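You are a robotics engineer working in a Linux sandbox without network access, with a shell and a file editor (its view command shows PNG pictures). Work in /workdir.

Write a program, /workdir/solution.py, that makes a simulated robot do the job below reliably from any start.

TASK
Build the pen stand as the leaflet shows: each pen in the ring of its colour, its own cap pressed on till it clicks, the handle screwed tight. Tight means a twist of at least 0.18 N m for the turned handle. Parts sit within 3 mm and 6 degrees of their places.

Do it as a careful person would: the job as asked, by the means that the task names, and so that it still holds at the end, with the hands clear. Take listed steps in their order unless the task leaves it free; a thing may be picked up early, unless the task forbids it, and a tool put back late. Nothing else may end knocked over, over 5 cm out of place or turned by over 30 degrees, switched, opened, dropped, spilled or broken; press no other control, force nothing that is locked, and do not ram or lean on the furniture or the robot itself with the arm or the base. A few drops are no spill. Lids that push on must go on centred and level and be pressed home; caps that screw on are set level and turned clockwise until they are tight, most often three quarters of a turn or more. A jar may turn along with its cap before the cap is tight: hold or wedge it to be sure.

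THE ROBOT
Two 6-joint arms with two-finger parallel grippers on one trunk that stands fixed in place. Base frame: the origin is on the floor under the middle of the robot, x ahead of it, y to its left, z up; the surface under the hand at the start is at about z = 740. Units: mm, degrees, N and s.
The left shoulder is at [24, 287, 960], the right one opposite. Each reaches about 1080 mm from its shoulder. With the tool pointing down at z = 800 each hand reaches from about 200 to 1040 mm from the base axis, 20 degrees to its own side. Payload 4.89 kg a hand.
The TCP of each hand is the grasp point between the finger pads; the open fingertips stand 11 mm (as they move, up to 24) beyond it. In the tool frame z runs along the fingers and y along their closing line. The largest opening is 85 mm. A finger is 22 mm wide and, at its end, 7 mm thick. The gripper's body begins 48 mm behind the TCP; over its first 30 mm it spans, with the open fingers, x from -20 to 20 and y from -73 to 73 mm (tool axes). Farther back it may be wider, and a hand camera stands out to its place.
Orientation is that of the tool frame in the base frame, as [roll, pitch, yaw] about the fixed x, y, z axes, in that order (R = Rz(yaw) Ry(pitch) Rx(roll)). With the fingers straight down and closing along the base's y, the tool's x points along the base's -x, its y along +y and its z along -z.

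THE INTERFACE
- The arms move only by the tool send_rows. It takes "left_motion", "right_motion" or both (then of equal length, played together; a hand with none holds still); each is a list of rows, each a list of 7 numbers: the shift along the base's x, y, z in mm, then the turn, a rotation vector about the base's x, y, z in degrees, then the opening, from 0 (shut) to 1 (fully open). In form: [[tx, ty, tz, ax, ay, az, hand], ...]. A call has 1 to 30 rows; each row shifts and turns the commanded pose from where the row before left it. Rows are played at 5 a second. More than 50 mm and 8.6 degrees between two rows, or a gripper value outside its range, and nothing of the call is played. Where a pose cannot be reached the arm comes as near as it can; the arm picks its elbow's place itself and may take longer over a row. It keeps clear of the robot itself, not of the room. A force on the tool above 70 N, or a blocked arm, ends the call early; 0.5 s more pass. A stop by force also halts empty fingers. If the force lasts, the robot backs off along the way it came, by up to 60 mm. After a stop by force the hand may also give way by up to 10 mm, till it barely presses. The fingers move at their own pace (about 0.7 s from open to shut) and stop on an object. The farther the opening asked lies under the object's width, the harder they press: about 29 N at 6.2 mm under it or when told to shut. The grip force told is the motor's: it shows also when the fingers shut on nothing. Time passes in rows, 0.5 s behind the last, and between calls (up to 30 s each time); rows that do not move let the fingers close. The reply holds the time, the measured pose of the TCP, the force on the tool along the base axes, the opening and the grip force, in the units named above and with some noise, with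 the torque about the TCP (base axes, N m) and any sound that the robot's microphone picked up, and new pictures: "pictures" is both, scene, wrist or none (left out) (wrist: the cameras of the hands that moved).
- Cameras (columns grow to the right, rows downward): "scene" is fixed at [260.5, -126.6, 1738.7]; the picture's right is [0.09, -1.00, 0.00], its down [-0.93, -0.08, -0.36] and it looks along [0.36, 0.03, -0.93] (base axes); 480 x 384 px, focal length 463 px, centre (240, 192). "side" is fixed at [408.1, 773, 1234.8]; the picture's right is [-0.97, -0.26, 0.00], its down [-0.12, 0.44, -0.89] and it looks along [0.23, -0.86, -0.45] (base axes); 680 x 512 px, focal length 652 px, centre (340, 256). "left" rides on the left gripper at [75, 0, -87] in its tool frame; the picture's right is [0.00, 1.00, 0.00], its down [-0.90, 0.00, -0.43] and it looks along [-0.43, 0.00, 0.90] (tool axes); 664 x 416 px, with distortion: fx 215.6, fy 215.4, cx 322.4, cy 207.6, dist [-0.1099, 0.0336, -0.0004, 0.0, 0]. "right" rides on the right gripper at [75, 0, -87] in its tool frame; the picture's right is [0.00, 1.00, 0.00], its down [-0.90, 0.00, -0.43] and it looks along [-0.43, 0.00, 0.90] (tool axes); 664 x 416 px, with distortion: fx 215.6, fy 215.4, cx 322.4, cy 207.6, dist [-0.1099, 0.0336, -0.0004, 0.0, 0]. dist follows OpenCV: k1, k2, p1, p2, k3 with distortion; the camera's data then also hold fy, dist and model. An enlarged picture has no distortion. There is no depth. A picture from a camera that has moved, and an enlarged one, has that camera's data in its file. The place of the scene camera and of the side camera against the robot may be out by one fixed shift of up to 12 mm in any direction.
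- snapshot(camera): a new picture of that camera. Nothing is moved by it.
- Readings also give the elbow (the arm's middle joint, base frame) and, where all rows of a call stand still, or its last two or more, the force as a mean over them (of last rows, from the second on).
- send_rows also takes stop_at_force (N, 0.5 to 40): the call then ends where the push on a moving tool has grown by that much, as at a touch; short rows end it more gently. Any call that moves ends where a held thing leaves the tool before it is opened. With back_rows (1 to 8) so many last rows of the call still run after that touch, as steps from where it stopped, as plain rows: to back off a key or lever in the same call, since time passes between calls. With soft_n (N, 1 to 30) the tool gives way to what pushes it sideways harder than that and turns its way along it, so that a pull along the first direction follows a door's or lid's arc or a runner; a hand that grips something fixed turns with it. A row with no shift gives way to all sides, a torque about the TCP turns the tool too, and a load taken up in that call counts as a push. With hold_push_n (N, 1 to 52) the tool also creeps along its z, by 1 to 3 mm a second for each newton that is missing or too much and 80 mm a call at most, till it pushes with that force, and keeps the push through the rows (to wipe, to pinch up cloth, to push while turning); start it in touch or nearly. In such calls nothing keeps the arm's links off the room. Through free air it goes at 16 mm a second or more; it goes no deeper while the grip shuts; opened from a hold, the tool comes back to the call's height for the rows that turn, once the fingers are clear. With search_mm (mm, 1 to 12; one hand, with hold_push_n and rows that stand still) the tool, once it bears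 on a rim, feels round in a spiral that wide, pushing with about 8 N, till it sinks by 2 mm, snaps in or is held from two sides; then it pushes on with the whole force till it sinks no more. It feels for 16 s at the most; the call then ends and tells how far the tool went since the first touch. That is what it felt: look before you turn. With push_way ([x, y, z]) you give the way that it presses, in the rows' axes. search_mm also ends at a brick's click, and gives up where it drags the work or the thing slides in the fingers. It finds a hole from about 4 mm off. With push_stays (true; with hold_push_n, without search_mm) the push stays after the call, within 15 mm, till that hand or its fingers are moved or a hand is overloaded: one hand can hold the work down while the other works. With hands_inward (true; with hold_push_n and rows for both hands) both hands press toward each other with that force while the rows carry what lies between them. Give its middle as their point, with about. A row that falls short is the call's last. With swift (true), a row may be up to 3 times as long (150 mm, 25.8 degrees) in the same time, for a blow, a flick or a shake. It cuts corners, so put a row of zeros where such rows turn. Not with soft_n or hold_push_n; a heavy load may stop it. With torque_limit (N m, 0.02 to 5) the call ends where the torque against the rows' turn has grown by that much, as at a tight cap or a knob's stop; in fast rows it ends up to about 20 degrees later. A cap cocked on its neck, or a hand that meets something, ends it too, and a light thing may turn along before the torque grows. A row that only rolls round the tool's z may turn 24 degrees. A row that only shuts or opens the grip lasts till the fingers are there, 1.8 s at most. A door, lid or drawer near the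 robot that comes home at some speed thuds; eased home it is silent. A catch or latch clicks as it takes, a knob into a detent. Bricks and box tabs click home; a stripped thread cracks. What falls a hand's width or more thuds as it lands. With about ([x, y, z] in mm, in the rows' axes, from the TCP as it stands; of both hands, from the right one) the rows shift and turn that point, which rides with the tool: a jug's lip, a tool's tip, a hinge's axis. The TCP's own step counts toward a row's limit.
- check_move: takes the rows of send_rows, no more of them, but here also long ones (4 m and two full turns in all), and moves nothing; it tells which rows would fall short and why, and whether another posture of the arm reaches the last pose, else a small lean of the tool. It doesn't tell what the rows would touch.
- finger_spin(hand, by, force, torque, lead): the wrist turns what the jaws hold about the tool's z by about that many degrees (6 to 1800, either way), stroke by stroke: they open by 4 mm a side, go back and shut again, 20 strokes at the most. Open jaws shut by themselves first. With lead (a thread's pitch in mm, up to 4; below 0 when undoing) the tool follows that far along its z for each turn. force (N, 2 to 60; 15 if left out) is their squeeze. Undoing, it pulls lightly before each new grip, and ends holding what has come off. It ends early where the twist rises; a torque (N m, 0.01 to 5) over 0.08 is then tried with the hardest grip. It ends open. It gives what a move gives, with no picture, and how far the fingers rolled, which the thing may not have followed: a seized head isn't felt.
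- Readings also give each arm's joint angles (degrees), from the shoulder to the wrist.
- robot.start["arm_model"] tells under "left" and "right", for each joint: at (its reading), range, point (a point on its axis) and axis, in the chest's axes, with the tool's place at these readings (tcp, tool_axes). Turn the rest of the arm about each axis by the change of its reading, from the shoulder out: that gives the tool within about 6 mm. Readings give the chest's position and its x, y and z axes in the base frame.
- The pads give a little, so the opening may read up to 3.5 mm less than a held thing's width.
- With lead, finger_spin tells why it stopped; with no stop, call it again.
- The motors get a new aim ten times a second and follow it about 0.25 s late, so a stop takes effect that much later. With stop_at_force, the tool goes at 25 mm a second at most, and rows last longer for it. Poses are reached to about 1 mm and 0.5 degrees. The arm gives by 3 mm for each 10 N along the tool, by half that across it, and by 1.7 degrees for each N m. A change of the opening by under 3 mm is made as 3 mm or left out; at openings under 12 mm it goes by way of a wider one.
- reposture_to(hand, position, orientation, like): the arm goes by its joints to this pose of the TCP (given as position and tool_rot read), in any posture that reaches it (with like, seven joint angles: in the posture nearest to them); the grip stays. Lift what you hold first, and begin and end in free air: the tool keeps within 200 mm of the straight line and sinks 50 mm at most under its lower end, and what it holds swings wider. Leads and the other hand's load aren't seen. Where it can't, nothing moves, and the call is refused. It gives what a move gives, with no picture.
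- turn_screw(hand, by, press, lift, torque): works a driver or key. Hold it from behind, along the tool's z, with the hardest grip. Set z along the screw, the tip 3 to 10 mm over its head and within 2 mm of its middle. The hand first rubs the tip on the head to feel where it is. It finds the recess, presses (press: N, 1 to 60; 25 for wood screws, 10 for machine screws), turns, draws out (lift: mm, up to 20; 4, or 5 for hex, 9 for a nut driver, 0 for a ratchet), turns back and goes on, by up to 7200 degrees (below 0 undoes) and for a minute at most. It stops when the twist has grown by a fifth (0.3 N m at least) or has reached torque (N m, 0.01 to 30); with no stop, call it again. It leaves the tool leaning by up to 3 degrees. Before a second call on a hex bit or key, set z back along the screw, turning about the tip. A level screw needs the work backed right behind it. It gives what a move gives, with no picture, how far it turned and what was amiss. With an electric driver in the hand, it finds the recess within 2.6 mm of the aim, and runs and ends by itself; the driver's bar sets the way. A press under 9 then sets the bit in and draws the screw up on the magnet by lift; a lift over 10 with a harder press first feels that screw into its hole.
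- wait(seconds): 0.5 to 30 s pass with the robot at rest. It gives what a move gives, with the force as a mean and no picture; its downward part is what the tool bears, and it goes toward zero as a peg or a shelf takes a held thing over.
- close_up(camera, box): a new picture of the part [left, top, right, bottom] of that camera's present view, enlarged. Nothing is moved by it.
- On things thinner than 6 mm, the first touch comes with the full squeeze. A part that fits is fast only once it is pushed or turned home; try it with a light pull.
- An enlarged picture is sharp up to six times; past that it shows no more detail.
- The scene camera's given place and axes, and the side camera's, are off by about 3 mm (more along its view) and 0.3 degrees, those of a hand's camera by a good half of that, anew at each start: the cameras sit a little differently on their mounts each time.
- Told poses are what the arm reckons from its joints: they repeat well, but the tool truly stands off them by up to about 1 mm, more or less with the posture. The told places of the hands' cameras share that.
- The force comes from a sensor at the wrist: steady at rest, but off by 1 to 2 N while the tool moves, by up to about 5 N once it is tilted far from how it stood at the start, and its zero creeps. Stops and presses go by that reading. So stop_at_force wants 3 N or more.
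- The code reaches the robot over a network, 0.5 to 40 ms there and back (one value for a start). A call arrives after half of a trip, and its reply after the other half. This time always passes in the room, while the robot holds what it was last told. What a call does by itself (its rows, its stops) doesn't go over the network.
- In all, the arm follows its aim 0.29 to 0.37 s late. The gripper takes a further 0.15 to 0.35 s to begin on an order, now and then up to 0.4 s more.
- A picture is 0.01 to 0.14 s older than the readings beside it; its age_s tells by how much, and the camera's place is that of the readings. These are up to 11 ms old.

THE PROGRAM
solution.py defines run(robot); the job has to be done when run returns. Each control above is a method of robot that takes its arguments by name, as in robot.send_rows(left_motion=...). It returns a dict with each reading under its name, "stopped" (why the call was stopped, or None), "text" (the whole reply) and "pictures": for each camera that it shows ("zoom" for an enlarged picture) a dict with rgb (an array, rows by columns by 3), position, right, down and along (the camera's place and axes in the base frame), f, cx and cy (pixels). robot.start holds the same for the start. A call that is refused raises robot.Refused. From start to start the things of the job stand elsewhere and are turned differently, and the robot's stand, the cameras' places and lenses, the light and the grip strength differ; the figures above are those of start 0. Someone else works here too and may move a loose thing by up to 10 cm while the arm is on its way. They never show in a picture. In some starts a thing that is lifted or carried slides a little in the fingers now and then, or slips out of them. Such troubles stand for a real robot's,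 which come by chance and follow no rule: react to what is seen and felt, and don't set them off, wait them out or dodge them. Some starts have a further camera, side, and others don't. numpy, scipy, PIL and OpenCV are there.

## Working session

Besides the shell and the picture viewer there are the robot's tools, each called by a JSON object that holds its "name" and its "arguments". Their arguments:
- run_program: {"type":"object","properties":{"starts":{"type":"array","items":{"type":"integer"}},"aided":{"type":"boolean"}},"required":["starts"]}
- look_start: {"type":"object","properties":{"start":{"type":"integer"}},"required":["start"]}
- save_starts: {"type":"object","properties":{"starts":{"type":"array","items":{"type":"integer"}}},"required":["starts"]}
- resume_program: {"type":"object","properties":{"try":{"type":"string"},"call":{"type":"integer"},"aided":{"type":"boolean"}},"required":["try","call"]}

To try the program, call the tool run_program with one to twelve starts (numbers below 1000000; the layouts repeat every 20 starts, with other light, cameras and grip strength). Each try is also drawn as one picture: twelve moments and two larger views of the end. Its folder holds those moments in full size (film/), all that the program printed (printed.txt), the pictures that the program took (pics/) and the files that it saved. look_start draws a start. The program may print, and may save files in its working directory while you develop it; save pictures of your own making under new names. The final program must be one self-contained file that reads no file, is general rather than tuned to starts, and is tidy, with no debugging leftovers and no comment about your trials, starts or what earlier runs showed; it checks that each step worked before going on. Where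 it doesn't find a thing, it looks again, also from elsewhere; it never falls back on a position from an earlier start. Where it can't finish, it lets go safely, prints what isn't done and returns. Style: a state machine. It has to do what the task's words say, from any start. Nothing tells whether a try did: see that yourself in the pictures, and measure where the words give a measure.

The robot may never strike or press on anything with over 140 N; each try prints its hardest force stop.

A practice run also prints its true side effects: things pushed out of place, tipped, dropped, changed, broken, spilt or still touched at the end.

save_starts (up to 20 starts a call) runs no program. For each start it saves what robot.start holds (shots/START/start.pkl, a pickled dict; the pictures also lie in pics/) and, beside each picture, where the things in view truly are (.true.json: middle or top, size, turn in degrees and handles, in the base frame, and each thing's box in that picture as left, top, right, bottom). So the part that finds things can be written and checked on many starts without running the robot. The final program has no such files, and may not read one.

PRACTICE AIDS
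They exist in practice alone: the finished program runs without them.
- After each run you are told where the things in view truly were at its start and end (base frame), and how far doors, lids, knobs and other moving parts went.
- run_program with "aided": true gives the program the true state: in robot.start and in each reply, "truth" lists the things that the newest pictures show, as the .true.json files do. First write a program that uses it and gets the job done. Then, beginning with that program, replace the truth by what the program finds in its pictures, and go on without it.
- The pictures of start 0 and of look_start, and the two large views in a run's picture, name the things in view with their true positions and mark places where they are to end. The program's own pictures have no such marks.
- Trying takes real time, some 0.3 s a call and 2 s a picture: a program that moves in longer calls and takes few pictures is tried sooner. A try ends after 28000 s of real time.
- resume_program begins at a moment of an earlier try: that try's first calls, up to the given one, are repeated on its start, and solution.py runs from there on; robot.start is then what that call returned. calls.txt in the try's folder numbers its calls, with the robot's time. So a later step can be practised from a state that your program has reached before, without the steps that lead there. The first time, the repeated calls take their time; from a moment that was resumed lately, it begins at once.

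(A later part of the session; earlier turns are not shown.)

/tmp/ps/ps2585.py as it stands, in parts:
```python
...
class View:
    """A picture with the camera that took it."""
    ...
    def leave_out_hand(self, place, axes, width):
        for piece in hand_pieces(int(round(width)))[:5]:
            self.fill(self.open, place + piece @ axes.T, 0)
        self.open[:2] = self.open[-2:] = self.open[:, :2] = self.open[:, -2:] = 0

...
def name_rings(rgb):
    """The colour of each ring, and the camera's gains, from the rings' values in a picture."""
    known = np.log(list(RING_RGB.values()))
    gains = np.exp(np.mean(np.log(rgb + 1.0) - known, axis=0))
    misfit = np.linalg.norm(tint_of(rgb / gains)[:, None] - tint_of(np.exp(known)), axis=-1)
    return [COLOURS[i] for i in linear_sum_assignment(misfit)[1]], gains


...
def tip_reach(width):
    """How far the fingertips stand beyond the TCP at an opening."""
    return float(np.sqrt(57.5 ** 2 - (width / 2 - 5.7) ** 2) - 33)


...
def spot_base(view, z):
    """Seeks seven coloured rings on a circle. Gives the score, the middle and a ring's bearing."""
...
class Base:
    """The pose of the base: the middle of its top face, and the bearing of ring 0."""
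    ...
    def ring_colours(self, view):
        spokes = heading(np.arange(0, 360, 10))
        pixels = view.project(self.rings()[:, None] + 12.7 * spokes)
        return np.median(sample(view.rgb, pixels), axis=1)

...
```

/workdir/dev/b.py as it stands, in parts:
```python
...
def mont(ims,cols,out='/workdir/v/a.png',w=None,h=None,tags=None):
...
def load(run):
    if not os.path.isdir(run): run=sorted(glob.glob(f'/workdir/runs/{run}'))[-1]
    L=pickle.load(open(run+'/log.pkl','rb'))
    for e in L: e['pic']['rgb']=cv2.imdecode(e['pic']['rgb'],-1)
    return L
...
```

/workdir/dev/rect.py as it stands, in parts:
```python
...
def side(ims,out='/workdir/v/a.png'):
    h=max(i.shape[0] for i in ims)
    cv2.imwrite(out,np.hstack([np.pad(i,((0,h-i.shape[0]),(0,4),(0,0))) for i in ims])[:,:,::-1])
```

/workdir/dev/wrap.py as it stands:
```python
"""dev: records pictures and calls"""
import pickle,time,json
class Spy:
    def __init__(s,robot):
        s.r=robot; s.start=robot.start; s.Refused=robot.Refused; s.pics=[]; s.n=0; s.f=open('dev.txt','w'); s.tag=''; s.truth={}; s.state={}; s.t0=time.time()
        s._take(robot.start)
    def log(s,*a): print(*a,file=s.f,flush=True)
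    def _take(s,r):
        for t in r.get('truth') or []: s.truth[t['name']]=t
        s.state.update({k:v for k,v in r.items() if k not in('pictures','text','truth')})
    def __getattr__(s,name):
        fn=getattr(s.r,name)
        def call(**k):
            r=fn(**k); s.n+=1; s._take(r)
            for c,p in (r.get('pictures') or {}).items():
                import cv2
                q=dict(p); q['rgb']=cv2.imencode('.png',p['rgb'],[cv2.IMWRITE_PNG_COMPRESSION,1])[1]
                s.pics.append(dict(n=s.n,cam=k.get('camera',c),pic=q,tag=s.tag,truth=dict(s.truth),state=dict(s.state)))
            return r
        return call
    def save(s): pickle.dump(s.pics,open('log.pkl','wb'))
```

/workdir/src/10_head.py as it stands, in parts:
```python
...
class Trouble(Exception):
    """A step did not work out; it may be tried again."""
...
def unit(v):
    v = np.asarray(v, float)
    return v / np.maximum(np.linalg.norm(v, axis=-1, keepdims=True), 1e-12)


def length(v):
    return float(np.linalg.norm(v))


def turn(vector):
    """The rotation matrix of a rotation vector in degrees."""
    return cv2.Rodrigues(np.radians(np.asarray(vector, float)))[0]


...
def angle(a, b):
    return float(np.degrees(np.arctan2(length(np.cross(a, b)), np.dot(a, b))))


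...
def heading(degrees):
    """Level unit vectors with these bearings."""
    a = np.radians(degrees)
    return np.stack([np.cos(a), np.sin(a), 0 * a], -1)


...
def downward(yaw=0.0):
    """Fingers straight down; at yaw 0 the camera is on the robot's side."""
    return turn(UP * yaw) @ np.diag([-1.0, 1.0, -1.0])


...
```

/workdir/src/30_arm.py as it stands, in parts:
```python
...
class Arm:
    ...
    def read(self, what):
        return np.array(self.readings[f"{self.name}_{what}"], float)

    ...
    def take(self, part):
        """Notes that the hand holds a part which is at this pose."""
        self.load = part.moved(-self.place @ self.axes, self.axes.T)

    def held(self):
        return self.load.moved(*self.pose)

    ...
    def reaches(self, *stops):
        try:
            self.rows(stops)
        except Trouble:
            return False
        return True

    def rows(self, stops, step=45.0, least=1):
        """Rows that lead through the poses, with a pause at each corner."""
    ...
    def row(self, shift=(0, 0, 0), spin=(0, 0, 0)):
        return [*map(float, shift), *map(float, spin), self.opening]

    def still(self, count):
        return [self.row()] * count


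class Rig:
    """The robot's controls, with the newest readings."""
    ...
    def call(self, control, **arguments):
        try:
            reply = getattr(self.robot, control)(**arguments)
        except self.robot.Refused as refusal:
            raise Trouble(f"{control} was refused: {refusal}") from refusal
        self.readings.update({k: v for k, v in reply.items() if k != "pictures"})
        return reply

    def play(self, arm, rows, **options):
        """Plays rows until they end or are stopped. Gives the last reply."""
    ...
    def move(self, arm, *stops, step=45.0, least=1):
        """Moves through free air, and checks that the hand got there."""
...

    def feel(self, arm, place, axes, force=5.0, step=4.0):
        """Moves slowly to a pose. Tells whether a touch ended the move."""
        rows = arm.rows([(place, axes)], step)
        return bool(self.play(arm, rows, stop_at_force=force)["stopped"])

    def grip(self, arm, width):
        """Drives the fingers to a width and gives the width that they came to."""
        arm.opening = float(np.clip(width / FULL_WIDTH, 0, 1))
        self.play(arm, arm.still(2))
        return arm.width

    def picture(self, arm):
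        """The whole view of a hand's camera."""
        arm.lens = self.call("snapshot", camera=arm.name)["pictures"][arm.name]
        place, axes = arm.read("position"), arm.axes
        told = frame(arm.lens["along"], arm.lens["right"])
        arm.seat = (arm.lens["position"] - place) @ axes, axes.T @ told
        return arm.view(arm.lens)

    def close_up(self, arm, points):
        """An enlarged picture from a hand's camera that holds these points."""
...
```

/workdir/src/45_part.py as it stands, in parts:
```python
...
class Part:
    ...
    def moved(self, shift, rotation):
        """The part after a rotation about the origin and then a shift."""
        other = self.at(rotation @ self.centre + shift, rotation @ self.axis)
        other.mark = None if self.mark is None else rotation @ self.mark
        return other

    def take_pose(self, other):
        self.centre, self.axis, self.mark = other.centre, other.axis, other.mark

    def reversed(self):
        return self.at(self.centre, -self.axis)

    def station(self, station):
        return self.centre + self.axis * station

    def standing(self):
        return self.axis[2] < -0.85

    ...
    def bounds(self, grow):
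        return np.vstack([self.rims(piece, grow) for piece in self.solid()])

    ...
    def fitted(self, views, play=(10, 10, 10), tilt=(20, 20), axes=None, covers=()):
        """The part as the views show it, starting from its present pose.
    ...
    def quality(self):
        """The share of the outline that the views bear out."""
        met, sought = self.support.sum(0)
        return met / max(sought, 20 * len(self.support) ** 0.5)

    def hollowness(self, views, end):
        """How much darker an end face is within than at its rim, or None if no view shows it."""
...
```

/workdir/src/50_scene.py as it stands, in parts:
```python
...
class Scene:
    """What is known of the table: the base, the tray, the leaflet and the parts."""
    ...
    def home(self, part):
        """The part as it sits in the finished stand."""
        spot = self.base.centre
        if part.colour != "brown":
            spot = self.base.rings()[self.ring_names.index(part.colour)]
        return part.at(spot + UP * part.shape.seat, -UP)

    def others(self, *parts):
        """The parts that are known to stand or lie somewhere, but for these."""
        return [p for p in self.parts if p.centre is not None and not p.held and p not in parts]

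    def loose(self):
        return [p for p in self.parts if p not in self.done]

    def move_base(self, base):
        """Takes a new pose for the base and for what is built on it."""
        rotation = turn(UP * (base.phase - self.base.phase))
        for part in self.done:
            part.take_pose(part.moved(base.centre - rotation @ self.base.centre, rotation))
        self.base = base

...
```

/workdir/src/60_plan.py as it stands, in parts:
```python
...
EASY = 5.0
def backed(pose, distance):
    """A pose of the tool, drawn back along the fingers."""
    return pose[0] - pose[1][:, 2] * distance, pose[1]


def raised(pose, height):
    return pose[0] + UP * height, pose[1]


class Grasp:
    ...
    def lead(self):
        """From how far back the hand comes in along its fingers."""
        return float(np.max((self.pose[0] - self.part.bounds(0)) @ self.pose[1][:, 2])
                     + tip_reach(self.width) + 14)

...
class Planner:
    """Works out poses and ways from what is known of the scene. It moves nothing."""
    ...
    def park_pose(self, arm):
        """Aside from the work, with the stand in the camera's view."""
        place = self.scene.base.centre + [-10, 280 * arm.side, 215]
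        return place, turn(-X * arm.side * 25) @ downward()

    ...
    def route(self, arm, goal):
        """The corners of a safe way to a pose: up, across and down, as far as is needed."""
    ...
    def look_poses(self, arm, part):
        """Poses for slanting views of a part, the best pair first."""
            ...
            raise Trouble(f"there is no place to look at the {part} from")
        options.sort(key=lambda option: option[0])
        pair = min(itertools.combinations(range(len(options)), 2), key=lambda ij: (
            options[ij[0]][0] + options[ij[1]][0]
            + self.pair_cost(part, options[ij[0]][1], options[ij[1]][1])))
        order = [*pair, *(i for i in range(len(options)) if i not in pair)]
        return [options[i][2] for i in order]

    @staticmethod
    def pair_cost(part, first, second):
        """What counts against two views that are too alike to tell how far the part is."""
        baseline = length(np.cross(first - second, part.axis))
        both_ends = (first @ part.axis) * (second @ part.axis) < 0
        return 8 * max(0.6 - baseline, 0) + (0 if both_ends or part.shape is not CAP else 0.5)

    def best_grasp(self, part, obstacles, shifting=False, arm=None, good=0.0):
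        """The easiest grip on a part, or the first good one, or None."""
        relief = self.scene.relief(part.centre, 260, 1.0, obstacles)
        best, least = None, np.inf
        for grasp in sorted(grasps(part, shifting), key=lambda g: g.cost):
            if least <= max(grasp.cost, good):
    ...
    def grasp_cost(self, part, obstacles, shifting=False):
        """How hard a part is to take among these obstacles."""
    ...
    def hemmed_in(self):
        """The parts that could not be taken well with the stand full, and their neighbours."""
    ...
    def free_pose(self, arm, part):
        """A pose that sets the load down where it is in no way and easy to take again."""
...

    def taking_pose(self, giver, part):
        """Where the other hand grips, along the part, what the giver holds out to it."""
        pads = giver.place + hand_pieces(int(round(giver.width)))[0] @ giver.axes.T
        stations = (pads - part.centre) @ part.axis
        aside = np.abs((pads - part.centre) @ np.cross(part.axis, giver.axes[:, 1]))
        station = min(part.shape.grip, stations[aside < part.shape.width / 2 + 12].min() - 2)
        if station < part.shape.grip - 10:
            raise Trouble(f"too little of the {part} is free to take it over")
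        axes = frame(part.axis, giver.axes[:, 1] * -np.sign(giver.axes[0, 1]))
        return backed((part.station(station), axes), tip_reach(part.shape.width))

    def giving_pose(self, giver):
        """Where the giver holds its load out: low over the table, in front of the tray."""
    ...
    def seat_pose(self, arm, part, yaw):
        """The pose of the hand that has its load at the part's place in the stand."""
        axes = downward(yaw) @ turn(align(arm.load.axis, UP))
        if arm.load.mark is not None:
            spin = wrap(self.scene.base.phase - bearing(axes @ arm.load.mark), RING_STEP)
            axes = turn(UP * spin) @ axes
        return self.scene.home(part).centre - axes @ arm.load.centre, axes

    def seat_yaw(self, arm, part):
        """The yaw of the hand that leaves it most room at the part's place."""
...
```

```bash
cd /workdir; cat > src/70_job.py <<'E'


# ------------------------------------------------------------------ the job

class Job:
    """The state machine. Each state is a method that gives the next one, or None at the end."""

    TRIES_A_PART = 6
    TRIES_IN_ALL = 20

    def __init__(self, robot):
        self.rig = Rig(robot)
        self.scene = None
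        self.planner = None
        self.part = None        # the part that is being dealt with
        self.arm = None         # the arm that deals with it
        self.grasp = None
        self.shifting = False   # whether the part is only being moved out of the way
        self.crowded = True     # whether parts may still have to be moved out of the way
        self.troubles = collections.Counter()
        self.shifts = collections.Counter()

    def run(self):
        state = self.find_base
        while state is not None:
            try:
                state = state()
            except Trouble as trouble:
                print(f"{state.__name__}: {trouble}")
                self.troubles[self.part] += 1
                worn_out = (self.troubles[self.part] >= self.TRIES_A_PART
                            or self.troubles.total() >= self.TRIES_IN_ALL)
                state = self.give_up if worn_out else self.recover

    # Moves and looks that the states share.

    def travel(self, arm, pose):
        corners = self.planner.route(arm, pose)
        if corners:
            self.rig.move(arm, *corners)
        self.rig.move(arm, pose, step=30 if corners else 45)

    def park(self, arm):
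        pose = self.planner.park_pose(arm)
        if length(arm.place - pose[0]) > 8 or angle(arm.axes[:, 2], pose[1][:, 2]) > 4:
            self.travel(arm, pose)

    def use(self, arm):
        """Makes way for an arm."""
        self.arm = arm
        self.park(self.rig.other(arm))

    def look_with_both(self, points):
        """Close views from both hands; neither shows the other's fingers."""
        views = []
        for arm in (self.arm, self.rig.other(self.arm)):
            other = self.rig.other(arm)
            views.append(self.rig.close_up(arm, points))
            views[-1].leave_out_hand(*other.pose, other.width)
        return views

    def look_at_stand(self, *parts):
        """Views of the stand and of parts over it. The base is measured anew, and ties the views."""
        points = np.vstack([self.scene.base.corners(), *(part.bounds(14) for part in parts)])
        views = self.look_with_both(points)
        covers = self.scene.done + list(parts)
        fits = [(view, self.scene.base.fitted([view], covers)) for view in views]
        fits = [(view, base) for view, base in fits if base is not None]
        if fits:
            self.scene.move_base(fits[0][1])
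        for view, base in fits:
            view.place = view.place + self.scene.base.centre - base.centre
        return views

    def measure_load(self, views):
        """Corrects what is known of how the part sits in the fingers. Tells if it was seen."""
        arm, best = self.arm, None
        guess = arm.held()
        for slid in (0, 8, -8, 16):
            start = guess.at(guess.centre + arm.axes[:, 2] * slid, guess.axis)
            found = start.fitted(views, (5, 0.5, 5), (1, 8), arm.axes, self.scene.done)
            if found.quality() > (best.quality() + 0.03 if best else 0.35):
                best = found
        if best is not None:
            arm.take(best)
        return best is not None

    def check_grip(self, arm, width):
        if abs(arm.width - width + 0.5) > 3.5:
            raise Trouble(f"the fingers span {arm.width:.1f} mm, not the {self.part}")

    def let_go(self, arm, slack=6.0):
        """Opens the fingers and draws them back from what they held."""
        if arm.load is not None:
            self.part.take_pose(arm.held())
            self.part.held, arm.load = False, None
        self.rig.grip(arm, arm.width + 2 * slack)
        self.rig.move(arm, backed(arm.pose, 38), step=15)

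    # The states.

    def find_base(self):
        """Seeks the coloured rings, if need be from other places."""
        for place in (None, (520, 230), (700, 230), (600, 420)):
            for arm in self.rig.arms if place else ():
                self.rig.move(arm, (np.array([place[0], place[1] * arm.side, 1080.0]), downward()))
            views = [self.rig.picture(arm) for arm in self.rig.arms]
            views.append(View(self.rig.call("snapshot", camera="scene")["pictures"]["scene"], Eye()))
            score, centre, phase = max((spot_base(view, TABLE_HEIGHT - TABLE_LEVEL)
                                        for view in views), key=lambda found: found[0])
            if score > 0.55:
                self.scene = Scene(Base(centre, phase))
                self.planner = Planner(self.rig, self.scene)
                return self.calibrate
        raise Trouble("the base is nowhere to be seen")

    def calibrate(self):
        """Each hand looks at the rings from several sides, which corrects its camera."""
        rough, bases = self.scene.base, []
        for arm in self.rig.arms:
            self.use(arm)
            arm.eye, views = Eye(), []
            for yaw, lean, distance in ((-80, (0, 0), 160), (0, (0, 25), 180), (80, (0, 0), 250),
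                                        (80, (0, 0), 160), (0, (-25, 0), 180), (0, (25, 0), 180)):
                axes = turn([-arm.side * lean[0], -lean[1], 0]) @ downward(yaw * arm.side)
                pose = backed((rough.centre, axes), distance)
                if arm.reaches(pose):
                    self.travel(arm, pose)
                    views.append(self.rig.close_up(arm, rough.corners()))
            base = rough.fitted(views, calibrate=True) if len(views) > 2 else None
            if base is None:
                raise Trouble("the rings of the base cannot be made out")
            colours = np.median([base.ring_colours(view) for view in views], axis=0)
            self.scene.ring_names, arm.eye.gains = name_rings(colours)
            bases.append(base)
        self.scene.base = Base(np.mean([b.centre for b in bases], axis=0), bases[0].phase)
        for arm, base in zip(self.rig.arms, bases):
            arm.eye.offset = self.scene.base.centre - base.centre
        return self.survey

    def sweep(self, spots):
        """Whole pictures from both hands, from spots (x, y, yaw) given about the base."""
        views = []
        for arm in (self.arm, self.rig.other(self.arm)):
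            self.use(arm)
            arm.opening = 1.0
            for x, y, yaw in spots:
                pose = self.scene.base.centre + [x, y * arm.side, 170], downward(yaw * arm.side)
                if arm.reaches(pose):
                    self.travel(arm, pose)
                    views.append(self.rig.picture(arm))
            self.park(arm)
            views.append(self.rig.picture(arm))
        return views

    def survey(self):
        """Finds the tray, the leaflet and every part that is not yet in its place."""
        views = []
        for spots in (((-150, 150, -90), (90, 150, -90), (60, 140, 0), (60, 320, 0)),
                      ((-110, 400, 0), (-120, 60, 0), (90, 40, 0), (90, 400, -90))):
            views += self.sweep(spots)
            missing = self.scene.update(views)
            if not missing:
                break
        self.crowded = True
        return self.choose

    def choose(self):
        """Takes the next part in the leaflet's order, unless one has to be shifted first."""
        scene, planner = self.scene, self.planner
        step = next((s for s in scene.steps if any(p not in scene.done for p in s)), None)
        if step is None:
            return self.final_check
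        due = [p for p in step if p not in scene.done]
        self.part, self.shifting = due[0], False
        due = [p for p in due if p.centre is not None]
        if not due:
            raise Trouble(f"the {self.part} is nowhere to be seen")
        if due[0].shape is PEN and self.crowded:
            hemmed = [p for p in planner.hemmed_in() if self.shifts[p] < 2]
            self.crowded = bool(hemmed)
            if self.choose_to_shift(hemmed, 1.5 * EASY):
                return self.inspect
        costs = {}
        for part in sorted(due, key=lambda p: self.troubles[p]):
            costs[part] = planner.grasp_cost(part, scene.others()) + 2 * self.troubles[part]
            if costs[part] < EASY:
                break
        self.part = min(costs, key=costs.get)
        if costs[self.part] >= EASY + 2 * self.troubles[self.part]:
            near = [p for p in scene.others(*scene.done) if self.shifts[p] < 2 and not p.standing()
                    and any(p is q or length(p.centre - q.centre) < 90 for q in due)]
            self.choose_to_shift(near, costs[self.part] - 2)
        return self.inspect

    def choose_to_shift(self, parts, limit):
        costs = {p: self.planner.grasp_cost(p, self.scene.others(), True) for p in parts}
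        if costs and min(costs.values()) < limit:
            self.part, self.shifting = min(costs, key=costs.get), True
        return self.shifting

    def inspect(self):
        """Looks closely at the part and its neighbours, and plans the grip."""
        scene, part = self.scene, self.part
        left, right = self.rig.arms
        self.use(left if part.centre[1] > scene.base.centre[1] else right)
        self.arm.opening, views = 1.0, []
        for pose in self.planner.look_poses(self.arm, part)[:4]:
            self.travel(self.arm, pose)
            views.append(self.rig.close_up(self.arm, part.bounds(62 if part.shape is DISC else 30)))
            if len(views) > 1 and scene.study(part, views):
                break
        else:
            raise Trouble(f"the {part} is not where it was seen")
        self.grasp = self.planner.best_grasp(part, scene.others(part), self.shifting, self.arm)
        if self.grasp is None and not self.shifting:
            self.shifting = True
            self.grasp = self.planner.best_grasp(part, scene.others(part), True, self.arm)
        if self.grasp is None:
            raise Trouble(f"the fingers have no room at the {part}")
        return self.pick

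    def pick(self):
        """Has a last look, feels its way down, grips and lifts."""
        arm, part, grasp = self.arm, self.part, self.grasp
        arm.opening = grasp.opening / FULL_WIDTH
        self.travel(arm, backed(grasp.pose, grasp.lead()))
        view = self.rig.close_up(arm, part.bounds(15))
        shift = self.scene.shift_of(grasp.part, view)
        if shift is None:
            raise Trouble(f"the {part} has been moved")
        place, axes = grasp.pose[0] + shift, grasp.pose[1]
        if self.rig.feel(arm, (place, axes)):
            if (place - arm.place) @ axes[:, 2] > 3.5:
                raise Trouble(f"the fingers met something on their way to the {part}")
            self.rig.move(arm, backed(arm.pose, 1.5))
        self.rig.grip(arm, 0)
        self.check_grip(arm, grasp.width)
        arm.take(grasp.part.moved(shift, np.eye(3)))
        arm.load.centre[1], arm.load.held, part.held = 0, True, True
        if abs(arm.load.axis[1]) < 0.5:
            arm.load.axis = unit(arm.load.axis * [1, 0, 1])
        way = -arm.load.axis[2] * axes[:, 2] if part.standing() else UP
        self.rig.move(arm, (arm.place + way * 32, arm.axes), step=12)
        self.check_grip(arm, grasp.width)
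        if self.shifting:
            return self.set_aside
        return self.insert if arm.load.axis[2] > 0.85 else self.hand_over

    def set_aside(self):
        """Sets the part down on a free spot."""
        arm = self.arm
        pose = self.planner.free_pose(arm, self.part)
        self.travel(arm, raised(pose, 16))
        self.rig.feel(arm, raised(pose, -5), 4)
        self.let_go(arm)
        self.shifts[self.part] += 1
        if not self.scene.find_near(self.part, self.views_of(self.part)):
            raise Trouble(f"the {self.part} did not stay where it was put")
        return self.choose

    def views_of(self, part):
        self.arm.opening, views = 1.0, []
        for pose in self.planner.look_poses(self.arm, part)[:2]:
            self.travel(self.arm, pose)
            views.append(self.rig.close_up(self.arm, part.bounds(45)))
        return views

    def hand_over(self):
        """Passes a part that was lying to the other hand, which takes it by its top end."""
        giver, part = self.arm, self.part
        taker = self.rig.other(giver)
        self.travel(giver, self.planner.giving_pose(giver))
        taker.opening = (part.shape.width + 18) / FULL_WIDTH
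        self.travel(taker, backed(self.planner.taking_pose(giver), 65))
        views = self.look_with_both(giver.held().bounds(16))
        self.measure_load(views)
        hollow = giver.held().hollowness(views, -1) if part.shape is CAP else None
        if hollow is not None and hollow > HOLLOW:
            giver.load = giver.load.reversed()
            raise Trouble(f"the {part} is the wrong way round")
        pose = self.planner.taking_pose(giver)
        self.rig.move(taker, backed(pose, pose_depth(part) + 8))
        if self.rig.feel(taker, pose, step=4):
            raise Trouble(f"the fingers met the {part} too early")
        self.rig.grip(taker, 0)
        self.check_grip(taker, part.shape.width)
        taker.take(giver.held())
        taker.load.centre[1], taker.load.axis = 0, unit(taker.load.axis * [1, 0, 1])
        giver.load, self.arm = None, taker
        self.rig.grip(giver, giver.width + 16)
        self.rig.move(giver, backed(giver.pose, 60), step=20)
        self.park(giver)
        self.check_grip(taker, part.shape.width)
        return self.insert

    def insert(self):
        """Holds the part over its place, measures both, and lowers it until it is seated."""
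        arm, part, planner = self.arm, self.part, self.planner
        shape = part.shape
        yaw = planner.seat_yaw(arm, part)
        tallest = max([ROD_TOP] + [p.shape.seat - p.shape.top for p in self.scene.done])
        hover = tallest + planner.MARGIN + 2 - (shape.seat - shape.foot)
        self.travel(arm, raised(planner.seat_pose(arm, part, yaw), hover))
        for _ in range(3):
            before = arm.held()
            self.measure_load(self.look_at_stand(before))
            if angle(before.axis, arm.held().axis) < 5:
                break
            self.travel(arm, raised(planner.seat_pose(arm, part, yaw), hover))
        self.check_grip(arm, shape.width)
        seat = planner.seat_pose(arm, part, yaw)
        entry = shape.entry + 7 - (shape.seat - shape.foot)
        self.rig.move(arm, raised(seat, max(hover - 4, entry + 5)))
        self.rig.move(arm, raised(seat, entry), step=20)
        self.lower(seat, 7.0 if shape is HANDLE else 4.5)
        return {CAP: self.press, HANDLE: self.screw}.get(shape, self.release)

    def lower(self, seat, near):
        """Lowers the load to its seat. Where it is blocked, it is tried a little to each side."""
        arm = self.arm
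        offsets = [np.zeros(3), *(1.7 * heading(np.arange(0, 360, 60))),
                   *(3.6 * heading(np.arange(0, 360, 40)))]
        tried, least, offset = 0, np.inf, offsets[0]
        while True:
            self.rig.feel(arm, (seat[0] + offset - UP * 4, seat[1]), 6)
            self.check_grip(arm, self.part.shape.width)
            height = arm.place[2] - seat[0][2]
            if height < near:
                return
            tried = 0 if height < least - 5 and offset.any() else tried + 1
            least = min(least, height)
            if tried == len(offsets):
                raise Trouble(f"the {self.part} is blocked {height:.0f} mm above its seat")
            offset = offsets[tried]
            self.rig.move(arm, raised(arm.pose, 3))
            self.rig.move(arm, (seat[0] + offset + UP * (height + 6), seat[1]))

    def press(self):
        """Presses the cap until it clicks: in the fingers, and then if need be with their tips."""
        arm = self.arm
        for force in (12, 17, 21):
            if "snap" in self.rig.play(arm, arm.still(6), hold_push_n=force)["text"]:
                return self.release
        self.let_go(arm)
        self.rig.grip(arm, 0)
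        top = self.scene.home(self.part).station(CAP.top)
        self.rig.feel(arm, backed((top, arm.axes), tip_reach(0) - 3), 4)
        heard = "snap" in self.rig.play(arm, arm.still(8), hold_push_n=35)["text"]
        self.rig.move(arm, backed(arm.pose, 30), step=15)
        if not heard:
            print(f"the {self.part} was pressed with 35 N, but no click was heard")
        return self.verify

    def screw(self):
        """Starts the thread under a light push, then turns the handle until it is tight."""
        arm = self.arm
        self.rig.play(arm, arm.still(4), hold_push_n=8)
        room = min(arm.read("joint angles")[6] + 165, 150)
        self.rig.play(arm, [arm.row(spin=-10 * UP)] * max(int(room / 10), 1),
                      hold_push_n=8, torque_limit=0.15)
        for _ in range(5):
            reply = self.rig.call("finger_spin", hand=arm.name, by=1800, force=20,
                                  torque=0.24, lead=1)
            if "rose to the torque" in reply["text"]:
                break
        else:
            raise Trouble("the handle does not get tight")
        arm.opening = arm.width / FULL_WIDTH
        return self.release

    def release(self):
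        self.let_go(self.arm, 5)
        return self.verify

    def verify(self):
        """Looks whether the part has stayed in its place."""
        scene, part, arm = self.scene, self.part, self.arm
        part.take_pose(scene.home(part))
        self.rig.move(arm, raised(arm.pose, 50))
        views = self.look_at_stand(part)
        if not scene.in_place(part, views) and not scene.in_place(part, self.views_of(part)):
            raise Trouble(f"the {part} is not in its place")
        part.take_pose(scene.home(part))
        scene.done.append(part)
        print(f"the {part} is in its place")
        return self.choose

    def final_check(self):
        """Clears the hands."""
        for arm in (self.arm, self.rig.other(self.arm)):
            self.park(arm)
        print("the pen stand is built")

    def recover(self):
        """Frees the hands after a trouble, and has everything looked for again."""
        if self.scene is None or not self.scene.ring_names:
            return self.find_base
        for arm in self.rig.arms:
            if arm.load is not None and self.rig.grip(arm, 0) < 5:
                arm.load, self.part.held, self.part.centre = None, False, None
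        for arm in self.rig.arms:
            if arm.load is None and length(arm.place - self.planner.park_pose(arm)[0]) > 8:
                self.rig.grip(arm, max(arm.width + 6, arm.opening * FULL_WIDTH))
                self.rig.move(arm, backed(arm.pose, 45), step=15)
                self.park(arm)
        return self.survey if self.arm.load is None else self.set_aside

    def give_up(self):
        """Lets go safely and tells what is left."""
        left = ", ".join(map(str, self.scene.loose())) if self.scene else "all parts"
        print(f"not done: {left}")


def pose_depth(part):
    return part.shape.grip - part.shape.top


def run(robot):
    Job(robot).run()
E
python - <<'E'
p='/workdir/src/30_arm.py'; s=open(p).read()
old=s[s.index('    def feel(self'):s.index('    def grip(self')]
new='''    def feel(self, arm, pose, force=5.0, step=2.5):
        """Moves slowly to a pose. Tells whether a touch ended the move."""
        return bool(self.play(arm, arm.rows([pose], step), stop_at_force=force)["stopped"])

'''
s=s.replace(old,new); open(p,'w').write(s)
p='/workdir/src/60_plan.py'; s=open(p).read()
s=s.replace('''    def taking_pose(self, giver, part):
        """Where the other hand grips, along the part, what the giver holds out to it."""
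''','''    @staticmethod
    def taking_pose(giver):
        """Where the other hand grips, along the part, what the giver holds out to it."""
        part = giver.held()
''')
open(p,'w').write(s)
E
cat > solution.py <<'E'
import sys; sys.path.insert(0,'/workdir/dev')
from b import *
from wrap import Spy
def run(robot):
    s=Spy(robot); j=Job(s)
    try:
        s.tag='start'; j.find_base(); s.tag='cal'; j.calibrate(); s.tag='survey'
        j.sweep(((-150, 150, -90), (90, 150, -90), (60, 140, 0), (60, 320, 0)))
        pickle.dump(dict(eyes={a.name:vars(a.eye) for a in j.rig.arms},base=vars(j.scene.base),names=j.scene.ring_names,readings={k:v for k,v in j.rig.readings.items() if k!='pictures'},seat={a.name:a.seat for a in j.rig.arms}),open('state.pkl','wb'))
        print(s.n,len(s.pics),j.rig.readings['t'])
    finally: s.save()
E
```

```text
(no output)
```

{"name": "run_program", "arguments": {"starts": [1,14], "aided": true}}

```text
start 1: the program ran to its end; ended at 69 s after 49 calls; force stops 0; side effects: none; picture: runs/016_start1/film.png
truly, at the start (base frame, mm): wooden sleeve middle [532.0, -162.0, 751.0], turned 95.0 degrees; clear guide disc middle [749.0, 355.0, 761.0], turned -122.0 degrees; red paint pen middle [595.0, 189.0, 812.0], turned -90.0 degrees; orange paint pen middle [775.0, 165.0, 812.0], turned -90.0 degrees; yellow paint pen middle [595.0, 330.0, 812.0], turned -90.0 degrees; green paint pen middle [720.0, 165.0, 812.0], turned -90.0 degrees; blue paint pen middle [595.0, 236.0, 812.0], turned -90.0 degrees; purple paint pen middle [595.0, 142.0, 812.0], turned -90.0 degrees; pink paint pen middle [595.0, 283.0, 812.0], turned -90.0 degrees; red pen cap middle [751.0, -308.0, 759.0], turned -174.0 degrees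; orange pen cap middle [644.0, -99.0, 759.0], turned 35.0 degrees; yellow pen cap middle [717.0, -111.0, 759.0], turned -23.0 degrees; green pen cap middle [526.0, -294.0, 748.0], turned -39.0 degrees; blue pen cap middle [752.0, 57.0, 759.0], turned -49.0 degrees; purple pen cap middle [680.0, -215.0, 759.0], turned -36.0 degrees; pink pen cap middle [716.0, -216.0, 759.0], turned 134.0 degrees
truly, at the end (base frame, mm): wooden sleeve middle [532.0, -162.0, 751.0], turned 95.0 degrees; clear guide disc middle [749.0, 355.0, 761.0], turned -122.0 degrees; red paint pen middle [595.0, 189.0, 812.0], turned -90.0 degrees; orange paint pen middle [775.0, 165.0, 812.0], turned -90.0 degrees; yellow paint pen middle [595.0, 330.0, 812.0], turned -90.0 degrees; green paint pen middle [720.0, 165.0, 812.0], turned -90.0 degrees; blue paint pen middle [595.0, 236.0, 812.0], turned -90.0 degrees; purple paint pen middle [595.0, 142.0, 812.0], turned -90.0 degrees; pink paint pen middle [595.0, 283.0, 812.0], turned -90.0 degrees; red pen cap middle [751.0, -308.0, 759.0], turned -174.0 degrees; orange pen cap middle [644.0, -99.0, 759.0], turned 35.0 degrees; yellow pen cap middle [717.0, -111.0, 759.0], turned -23.0 degrees; green pen cap middle [526.0, -294.0, 748.0], turned -39.0 degrees; blue pen cap middle [752.0, 57.0, 759.0], turned -49.0 degrees; purple pen cap middle [680.0, -215.0, 759.0], turned -36.0 degrees; pink pen cap middle [716.0, -216.0, 759.0], turned 134.0 degrees
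49 25 68.7

start 14: the program ran to its end; ended at 66 s after 47 calls; force stops 0; side effects: none; picture: runs/016_start14/film.png
truly, at the start (base frame, mm): wooden sleeve middle [722.0, -232.0, 771.0], turned -81.0 degrees; clear guide disc middle [793.0, 337.0, 761.0], turned 55.0 degrees; red paint pen middle [645.0, 239.0, 812.0], turned -90.0 degrees; orange paint pen middle [825.0, 215.0, 812.0], turned -90.0 degrees; yellow paint pen middle [645.0, 380.0, 812.0], turned -90.0 degrees; green paint pen middle [770.0, 215.0, 812.0], turned -90.0 degrees; blue paint pen middle [645.0, 286.0, 812.0], turned -90.0 degrees; purple paint pen middle [645.0, 192.0, 812.0], turned -90.0 degrees; pink paint pen middle [645.0, 333.0, 812.0], turned -90.0 degrees; red pen cap middle [715.0, 180.0, 759.0], turned -90.0 degrees; orange pen cap middle [533.0, 75.0, 748.0], turned -32.0 degrees; yellow pen cap middle [809.0, 88.0, 759.0], turned 103.0 degrees; green pen cap middle [640.0, -313.0, 748.0], turned -102.0 degrees; blue pen cap middle [594.0, -171.0, 756.0], turned 78.0 degrees; purple pen cap middle [917.0, -149.0, 748.0], turned -159.0 degrees; pink pen cap middle [568.0, 233.0, 748.0], turned 167.0 degrees
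truly, at the end (base frame, mm): wooden sleeve middle [722.0, -232.0, 771.0], turned -81.0 degrees; clear guide disc middle [793.0, 337.0, 761.0], turned 55.0 degrees; red paint pen middle [645.0, 239.0, 812.0], turned -90.0 degrees; orange paint pen middle [825.0, 215.0, 812.0], turned -90.0 degrees; yellow paint pen middle [645.0, 380.0, 812.0], turned -90.0 degrees; green paint pen middle [770.0, 215.0, 812.0], turned -90.0 degrees; blue paint pen middle [645.0, 286.0, 812.0], turned -90.0 degrees; purple paint pen middle [645.0, 192.0, 812.0], turned -90.0 degrees; pink paint pen middle [645.0, 333.0, 812.0], turned -90.0 degrees; red pen cap middle [715.0, 180.0, 759.0], turned -90.0 degrees; orange pen cap middle [533.0, 75.0, 748.0], turned -32.0 degrees; yellow pen cap middle [809.0, 88.0, 759.0], turned 103.0 degrees; green pen cap middle [640.0, -313.0, 748.0], turned -102.0 degrees; blue pen cap middle [594.0, -171.0, 756.0], turned 78.0 degrees; purple pen cap middle [917.0, -149.0, 748.0], turned -159.0 degrees; pink pen cap middle [568.0, 233.0, 748.0], turned 167.0 degrees
47 24 65.6
```

{"name": "run_program", "arguments": {"starts": [3,6,7,12,16,33], "aided": true}}

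```text
start 3: the program ran to its end; ended at 69 s after 49 calls; force stops 0; side effects: none; picture: runs/017_start3/film.png
truly, at the start (base frame, mm): wooden sleeve middle [655.0, -177.0, 771.0], turned -119.0 degrees; clear guide disc middle [652.0, 374.0, 761.0], turned 160.0 degrees; red paint pen middle [495.0, 239.0, 812.0], turned -90.0 degrees; orange paint pen middle [675.0, 215.0, 812.0], turned -90.0 degrees; yellow paint pen middle [495.0, 380.0, 812.0], turned -90.0 degrees; green paint pen middle [620.0, 215.0, 812.0], turned -90.0 degrees; blue paint pen middle [495.0, 286.0, 812.0], turned -90.0 degrees; purple paint pen middle [495.0, 192.0, 812.0], turned -90.0 degrees; pink paint pen middle [495.0, 333.0, 812.0], turned -90.0 degrees; red pen cap middle [446.0, -144.0, 756.0], turned -100.0 degrees; orange pen cap middle [568.0, -248.0, 759.0], turned -168.0 degrees; yellow pen cap middle [700.0, -183.0, 759.0], turned -96.0 degrees; green pen cap middle [439.0, -249.0, 755.0], turned 81.0 degrees; blue pen cap middle [728.0, -159.0, 748.0], turned 4.0 degrees; purple pen cap middle [662.0, -107.0, 759.0], turned 12.0 degrees; pink pen cap middle [477.0, -59.0, 759.0], turned 161.0 degrees
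truly, at the end (base frame, mm): wooden sleeve middle [655.0, -177.0, 771.0], turned -119.0 degrees; clear guide disc middle [652.0, 374.0, 761.0], turned 160.0 degrees; red paint pen middle [495.0, 239.0, 812.0], turned -90.0 degrees; orange paint pen middle [675.0, 215.0, 812.0], turned -90.0 degrees; yellow paint pen middle [495.0, 380.0, 812.0], turned -90.0 degrees; green paint pen middle [620.0, 215.0, 812.0], turned -90.0 degrees; blue paint pen middle [495.0, 286.0, 812.0], turned -90.0 degrees; purple paint pen middle [495.0, 192.0, 812.0], turned -90.0 degrees; pink paint pen middle [495.0, 333.0, 812.0], turned -90.0 degrees; red pen cap middle [446.0, -144.0, 756.0], turned -100.0 degrees; orange pen cap middle [568.0, -248.0, 759.0], turned -168.0 degrees; yellow pen cap middle [700.0, -183.0, 759.0], turned -96.0 degrees; green pen cap middle [439.0, -249.0, 755.0], turned 81.0 degrees; blue pen cap middle [728.0, -159.0, 748.0], turned 4.0 degrees; purple pen cap middle [662.0, -107.0, 759.0], turned 12.0 degrees; pink pen cap middle [477.0, -59.0, 759.0], turned 161.0 degrees
49 25 69.3

start 6: the program ran to its end; ended at 66 s after 49 calls; force stops 0; side effects: none; picture: runs/017_start6/film.png
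truly, at the start (base frame, mm): wooden sleeve middle [475.0, -288.0, 771.0], turned -175.0 degrees; clear guide disc middle [707.0, 244.0, 761.0], turned -150.0 degrees; red paint pen middle [495.0, 89.0, 812.0], turned -90.0 degrees; orange paint pen middle [675.0, 65.0, 812.0], turned -90.0 degrees; yellow paint pen middle [495.0, 230.0, 812.0], turned -90.0 degrees; green paint pen middle [620.0, 65.0, 812.0], turned -90.0 degrees; blue paint pen middle [495.0, 136.0, 812.0], turned -90.0 degrees; purple paint pen middle [495.0, 42.0, 812.0], turned -90.0 degrees; pink paint pen middle [495.0, 183.0, 812.0], turned -90.0 degrees; red pen cap middle [656.0, -161.0, 759.0], turned 134.0 degrees; orange pen cap middle [613.0, -169.0, 759.0], turned -73.0 degrees; yellow pen cap middle [600.0, -337.0, 759.0], turned -36.0 degrees; green pen cap middle [434.0, -438.0, 748.0], turned -46.0 degrees; blue pen cap middle [664.0, -205.0, 759.0], turned 87.0 degrees; purple pen cap middle [680.0, -315.0, 759.0], turned 46.0 degrees; pink pen cap middle [540.0, -249.0, 759.0], turned 19.0 degrees
truly, at the end (base frame, mm): wooden sleeve middle [475.0, -288.0, 771.0], turned -175.0 degrees; clear guide disc middle [707.0, 244.0, 761.0], turned -150.0 degrees; red paint pen middle [495.0, 89.0, 812.0], turned -90.0 degrees; orange paint pen middle [675.0, 65.0, 812.0], turned -90.0 degrees; yellow paint pen middle [495.0, 230.0, 812.0], turned -90.0 degrees; green paint pen middle [620.0, 65.0, 812.0], turned -90.0 degrees; blue paint pen middle [495.0, 136.0, 812.0], turned -90.0 degrees; purple paint pen middle [495.0, 42.0, 812.0], turned -90.0 degrees; pink paint pen middle [495.0, 183.0, 812.0], turned -90.0 degrees; red pen cap middle [656.0, -161.0, 759.0], turned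 134.0 degrees; orange pen cap middle [613.0, -169.0, 759.0], turned -73.0 degrees; yellow pen cap middle [600.0, -337.0, 759.0], turned -36.0 degrees; green pen cap middle [434.0, -438.0, 748.0], turned -46.0 degrees; blue pen cap middle [664.0, -205.0, 759.0], turned 87.0 degrees; purple pen cap middle [680.0, -315.0, 759.0], turned 46.0 degrees; pink pen cap middle [540.0, -249.0, 759.0], turned 19.0 degrees
49 25 65.8

start 7: the program ran to its end; ended at 69 s after 49 calls; force stops 0; side effects: none; picture: runs/017_start7/film.png
truly, at the start (base frame, mm): wooden sleeve middle [712.0, 129.0, 771.0], turned -25.0 degrees; clear guide disc middle [654.0, 333.0, 761.0], turned 98.0 degrees; red paint pen middle [545.0, 239.0, 812.0], turned -90.0 degrees; orange paint pen middle [725.0, 215.0, 812.0], turned -90.0 degrees; yellow paint pen middle [545.0, 380.0, 812.0], turned -90.0 degrees; green paint pen middle [670.0, 215.0, 812.0], turned -90.0 degrees; blue paint pen middle [545.0, 286.0, 812.0], turned -90.0 degrees; purple paint pen middle [545.0, 192.0, 812.0], turned -90.0 degrees; pink paint pen middle [545.0, 333.0, 812.0], turned -90.0 degrees; red pen cap middle [648.0, -26.0, 759.0], turned 134.0 degrees; orange pen cap middle [694.0, -35.0, 759.0], turned 104.0 degrees; yellow pen cap middle [712.0, -91.0, 759.0], turned 81.0 degrees; green pen cap middle [507.0, -225.0, 759.0], turned 29.0 degrees; blue pen cap middle [724.0, -204.0, 759.0], turned -23.0 degrees; purple pen cap middle [669.0, -255.0, 759.0], turned 113.0 degrees; pink pen cap middle [590.0, 196.0, 759.0], turned 71.0 degrees
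truly, at the end (base frame, mm): wooden sleeve middle [712.0, 129.0, 771.0], turned -25.0 degrees; clear guide disc middle [654.0, 333.0, 761.0], turned 98.0 degrees; red paint pen middle [545.0, 239.0, 812.0], turned -90.0 degrees; orange paint pen middle [725.0, 215.0, 812.0], turned -90.0 degrees; yellow paint pen middle [545.0, 380.0, 812.0], turned -90.0 degrees; green paint pen middle [670.0, 215.0, 812.0], turned -90.0 degrees; blue paint pen middle [545.0, 286.0, 812.0], turned -90.0 degrees; purple paint pen middle [545.0, 192.0, 812.0], turned -90.0 degrees; pink paint pen middle [545.0, 333.0, 812.0], turned -90.0 degrees; red pen cap middle [648.0, -26.0, 759.0], turned 134.0 degrees; orange pen cap middle [694.0, -35.0, 759.0], turned 104.0 degrees; yellow pen cap middle [712.0, -91.0, 759.0], turned 81.0 degrees; green pen cap middle [507.0, -225.0, 759.0], turned 29.0 degrees; blue pen cap middle [724.0, -204.0, 759.0], turned -23.0 degrees; purple pen cap middle [669.0, -255.0, 759.0], turned 113.0 degrees; pink pen cap middle [590.0, 196.0, 759.0], turned 71.0 degrees
49 25 69.0

start 12: the program ran to its end; ended at 69 s after 49 calls; force stops 0; side effects: none; picture: runs/017_start12/film.png
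truly, at the start (base frame, mm): wooden sleeve middle [464.0, -141.0, 771.0], turned -17.0 degrees; clear guide disc middle [622.0, 360.0, 761.0], turned -8.0 degrees; red paint pen middle [495.0, 239.0, 812.0], turned -90.0 degrees; orange paint pen middle [675.0, 215.0, 812.0], turned -90.0 degrees; yellow paint pen middle [495.0, 380.0, 812.0], turned -90.0 degrees; green paint pen middle [620.0, 215.0, 812.0], turned -90.0 degrees; blue paint pen middle [495.0, 286.0, 812.0], turned -90.0 degrees; purple paint pen middle [495.0, 192.0, 812.0], turned -90.0 degrees; pink paint pen middle [495.0, 333.0, 812.0], turned -90.0 degrees; red pen cap middle [615.0, -165.0, 759.0], turned 157.0 degrees; orange pen cap middle [575.0, -20.0, 759.0], turned 66.0 degrees; yellow pen cap middle [419.0, -74.0, 748.0], turned -46.0 degrees; green pen cap middle [423.0, -198.0, 748.0], turned -177.0 degrees; blue pen cap middle [676.0, -221.0, 759.0], turned -53.0 degrees; purple pen cap middle [522.0, -170.0, 759.0], turned -115.0 degrees; pink pen cap middle [508.0, -42.0, 759.0], turned 7.0 degrees
truly, at the end (base frame, mm): wooden sleeve middle [464.0, -141.0, 771.0], turned -17.0 degrees; clear guide disc middle [622.0, 360.0, 761.0], turned -8.0 degrees; red paint pen middle [495.0, 239.0, 812.0], turned -90.0 degrees; orange paint pen middle [675.0, 215.0, 812.0], turned -90.0 degrees; yellow paint pen middle [495.0, 380.0, 812.0], turned -90.0 degrees; green paint pen middle [620.0, 215.0, 812.0], turned -90.0 degrees; blue paint pen middle [495.0, 286.0, 812.0], turned -90.0 degrees; purple paint pen middle [495.0, 192.0, 812.0], turned -90.0 degrees; pink paint pen middle [495.0, 333.0, 812.0], turned -90.0 degrees; red pen cap middle [615.0, -165.0, 759.0], turned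 157.0 degrees; orange pen cap middle [575.0, -20.0, 759.0], turned 66.0 degrees; yellow pen cap middle [419.0, -74.0, 748.0], turned -46.0 degrees; green pen cap middle [423.0, -198.0, 748.0], turned -177.0 degrees; blue pen cap middle [676.0, -221.0, 759.0], turned -53.0 degrees; purple pen cap middle [522.0, -170.0, 759.0], turned -115.0 degrees; pink pen cap middle [508.0, -42.0, 759.0], turned 7.0 degrees
49 25 68.7

start 16: the program ran to its end; ended at 66 s after 49 calls; force stops 0; side effects: none; picture: runs/017_start16/film.png
truly, at the start (base frame, mm): wooden sleeve middle [592.0, -85.0, 771.0], turned -153.0 degrees; clear guide disc middle [750.0, 344.0, 761.0], turned -3.0 degrees; red paint pen middle [545.0, 189.0, 812.0], turned -90.0 degrees; orange paint pen middle [725.0, 165.0, 812.0], turned -90.0 degrees; yellow paint pen middle [545.0, 330.0, 812.0], turned -90.0 degrees; green paint pen middle [670.0, 165.0, 812.0], turned -90.0 degrees; blue paint pen middle [545.0, 236.0, 812.0], turned -90.0 degrees; purple paint pen middle [545.0, 142.0, 812.0], turned -90.0 degrees; pink paint pen middle [545.0, 283.0, 812.0], turned -90.0 degrees; red pen cap middle [604.0, -219.0, 760.0], turned 38.0 degrees; orange pen cap middle [505.0, -120.0, 759.0], turned 42.0 degrees; yellow pen cap middle [687.0, -81.0, 759.0], turned 109.0 degrees; green pen cap middle [474.0, -264.0, 748.0], turned -69.0 degrees; blue pen cap middle [498.0, -193.0, 757.0], turned -85.0 degrees; purple pen cap middle [676.0, -284.0, 759.0], turned 125.0 degrees; pink pen cap middle [434.0, 19.0, 748.0], turned 173.0 degrees
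truly, at the end (base frame, mm): wooden sleeve middle [592.0, -85.0, 771.0], turned -153.0 degrees; clear guide disc middle [750.0, 344.0, 761.0], turned -3.0 degrees; red paint pen middle [545.0, 189.0, 812.0], turned -90.0 degrees; orange paint pen middle [725.0, 165.0, 812.0], turned -90.0 degrees; yellow paint pen middle [545.0, 330.0, 812.0], turned -90.0 degrees; green paint pen middle [670.0, 165.0, 812.0], turned -90.0 degrees; blue paint pen middle [545.0, 236.0, 812.0], turned -90.0 degrees; purple paint pen middle [545.0, 142.0, 812.0], turned -90.0 degrees; pink paint pen middle [545.0, 283.0, 812.0], turned -90.0 degrees; red pen cap middle [604.0, -219.0, 760.0], turned 38.0 degrees; orange pen cap middle [505.0, -120.0, 759.0], turned 42.0 degrees; yellow pen cap middle [687.0, -81.0, 759.0], turned 109.0 degrees; green pen cap middle [474.0, -264.0, 748.0], turned -69.0 degrees; blue pen cap middle [498.0, -193.0, 757.0], turned -85.0 degrees; purple pen cap middle [676.0, -284.0, 759.0], turned 125.0 degrees; pink pen cap middle [434.0, 19.0, 748.0], turned 173.0 degrees
49 25 66.5

start 33: the program ran to its end; ended at 68 s after 49 calls; force stops 0; side effects: none; picture: runs/017_start33/film.png
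truly, at the start (base frame, mm): wooden sleeve middle [546.0, -98.0, 771.0], turned -41.0 degrees; clear guide disc middle [634.0, 370.0, 761.0], turned -155.0 degrees; red paint pen middle [495.0, 239.0, 812.0], turned -90.0 degrees; orange paint pen middle [675.0, 215.0, 812.0], turned -90.0 degrees; yellow paint pen middle [495.0, 380.0, 812.0], turned -90.0 degrees; green paint pen middle [620.0, 215.0, 812.0], turned -90.0 degrees; blue paint pen middle [495.0, 286.0, 812.0], turned -90.0 degrees; purple paint pen middle [495.0, 192.0, 812.0], turned -90.0 degrees; pink paint pen middle [495.0, 333.0, 812.0], turned -90.0 degrees; red pen cap middle [591.0, -115.0, 759.0], turned -54.0 degrees; orange pen cap middle [609.0, -247.0, 759.0], turned 146.0 degrees; yellow pen cap middle [698.0, -168.0, 759.0], turned 19.0 degrees; green pen cap middle [493.0, -306.0, 748.0], turned -135.0 degrees; blue pen cap middle [644.0, -130.0, 759.0], turned -113.0 degrees; purple pen cap middle [455.0, -147.0, 759.0], turned 47.0 degrees; pink pen cap middle [638.0, -80.0, 759.0], turned -99.0 degrees
truly, at the end (base frame, mm): wooden sleeve middle [546.0, -98.0, 771.0], turned -41.0 degrees; clear guide disc middle [634.0, 370.0, 761.0], turned -155.0 degrees; red paint pen middle [495.0, 239.0, 812.0], turned -90.0 degrees; orange paint pen middle [675.0, 215.0, 812.0], turned -90.0 degrees; yellow paint pen middle [495.0, 380.0, 812.0], turned -90.0 degrees; green paint pen middle [620.0, 215.0, 812.0], turned -90.0 degrees; blue paint pen middle [495.0, 286.0, 812.0], turned -90.0 degrees; purple paint pen middle [495.0, 192.0, 812.0], turned -90.0 degrees; pink paint pen middle [495.0, 333.0, 812.0], turned -90.0 degrees; red pen cap middle [591.0, -115.0, 759.0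], turned -54.0 degrees; orange pen cap middle [609.0, -247.0, 759.0], turned 146.0 degrees; yellow pen cap middle [698.0, -168.0, 759.0], turned 19.0 degrees; green pen cap middle [493.0, -306.0, 748.0], turned -135.0 degrees; blue pen cap middle [644.0, -130.0, 759.0], turned -113.0 degrees; purple pen cap middle [455.0, -147.0, 759.0], turned 47.0 degrees; pink pen cap middle [638.0, -80.0, 759.0], turned -99.0 degrees
49 25 68.4
```

```bash
cd /workdir/dev; cat >> b.py <<'E'

def surveyed(run):
    """loads a run with its calibration"""
    if not os.path.isdir(run): run=sorted(glob.glob(f'/workdir/runs/{run}'))[-1]
    L=load(run); st=pickle.load(open(run+'/state.pkl','rb')); eyes={n:Eye() for n in ('left','right','scene')}
    for n,d in st['eyes'].items(): vars(eyes[n]).update(d)
    for e in L:
        c=e['cam']; s=e['state']; e['v']=View(e['pic'],eyes[c]); e['pose']={}
        for h in('left','right'):
            r,p,y=s[h+'_tool_rot']; e['pose'][h]=np.array(s[h+'_position'])+eyes[h].offset,turn(UP*y)@turn(Y*p)@turn(X*r)
        if c!='scene': e['v'].leave_out_hand(*e['pose'][c],s[c+'_grip_width'])
    sc=Scene(Base(**st['base'])); sc.ring_names=st['names']
    return L,sc,int(run.split('start')[-1]),st
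SURVEYS=sorted(glob.glob('/workdir/runs/01[67]_start*'))
E
cat > t2.py <<'E'
from b import *
L,sc,S,st=surveyed('017_start3')
es=[e for e in L if e['tag']=='survey']
print([e['cam'] for e in es])
mont([es[i]['v'].rgb for i in (5,6,9,0)],2)
E
python t2.py
```

```text
['right', 'right', 'right', 'right', 'right', 'left', 'left', 'left', 'left', 'left']
```

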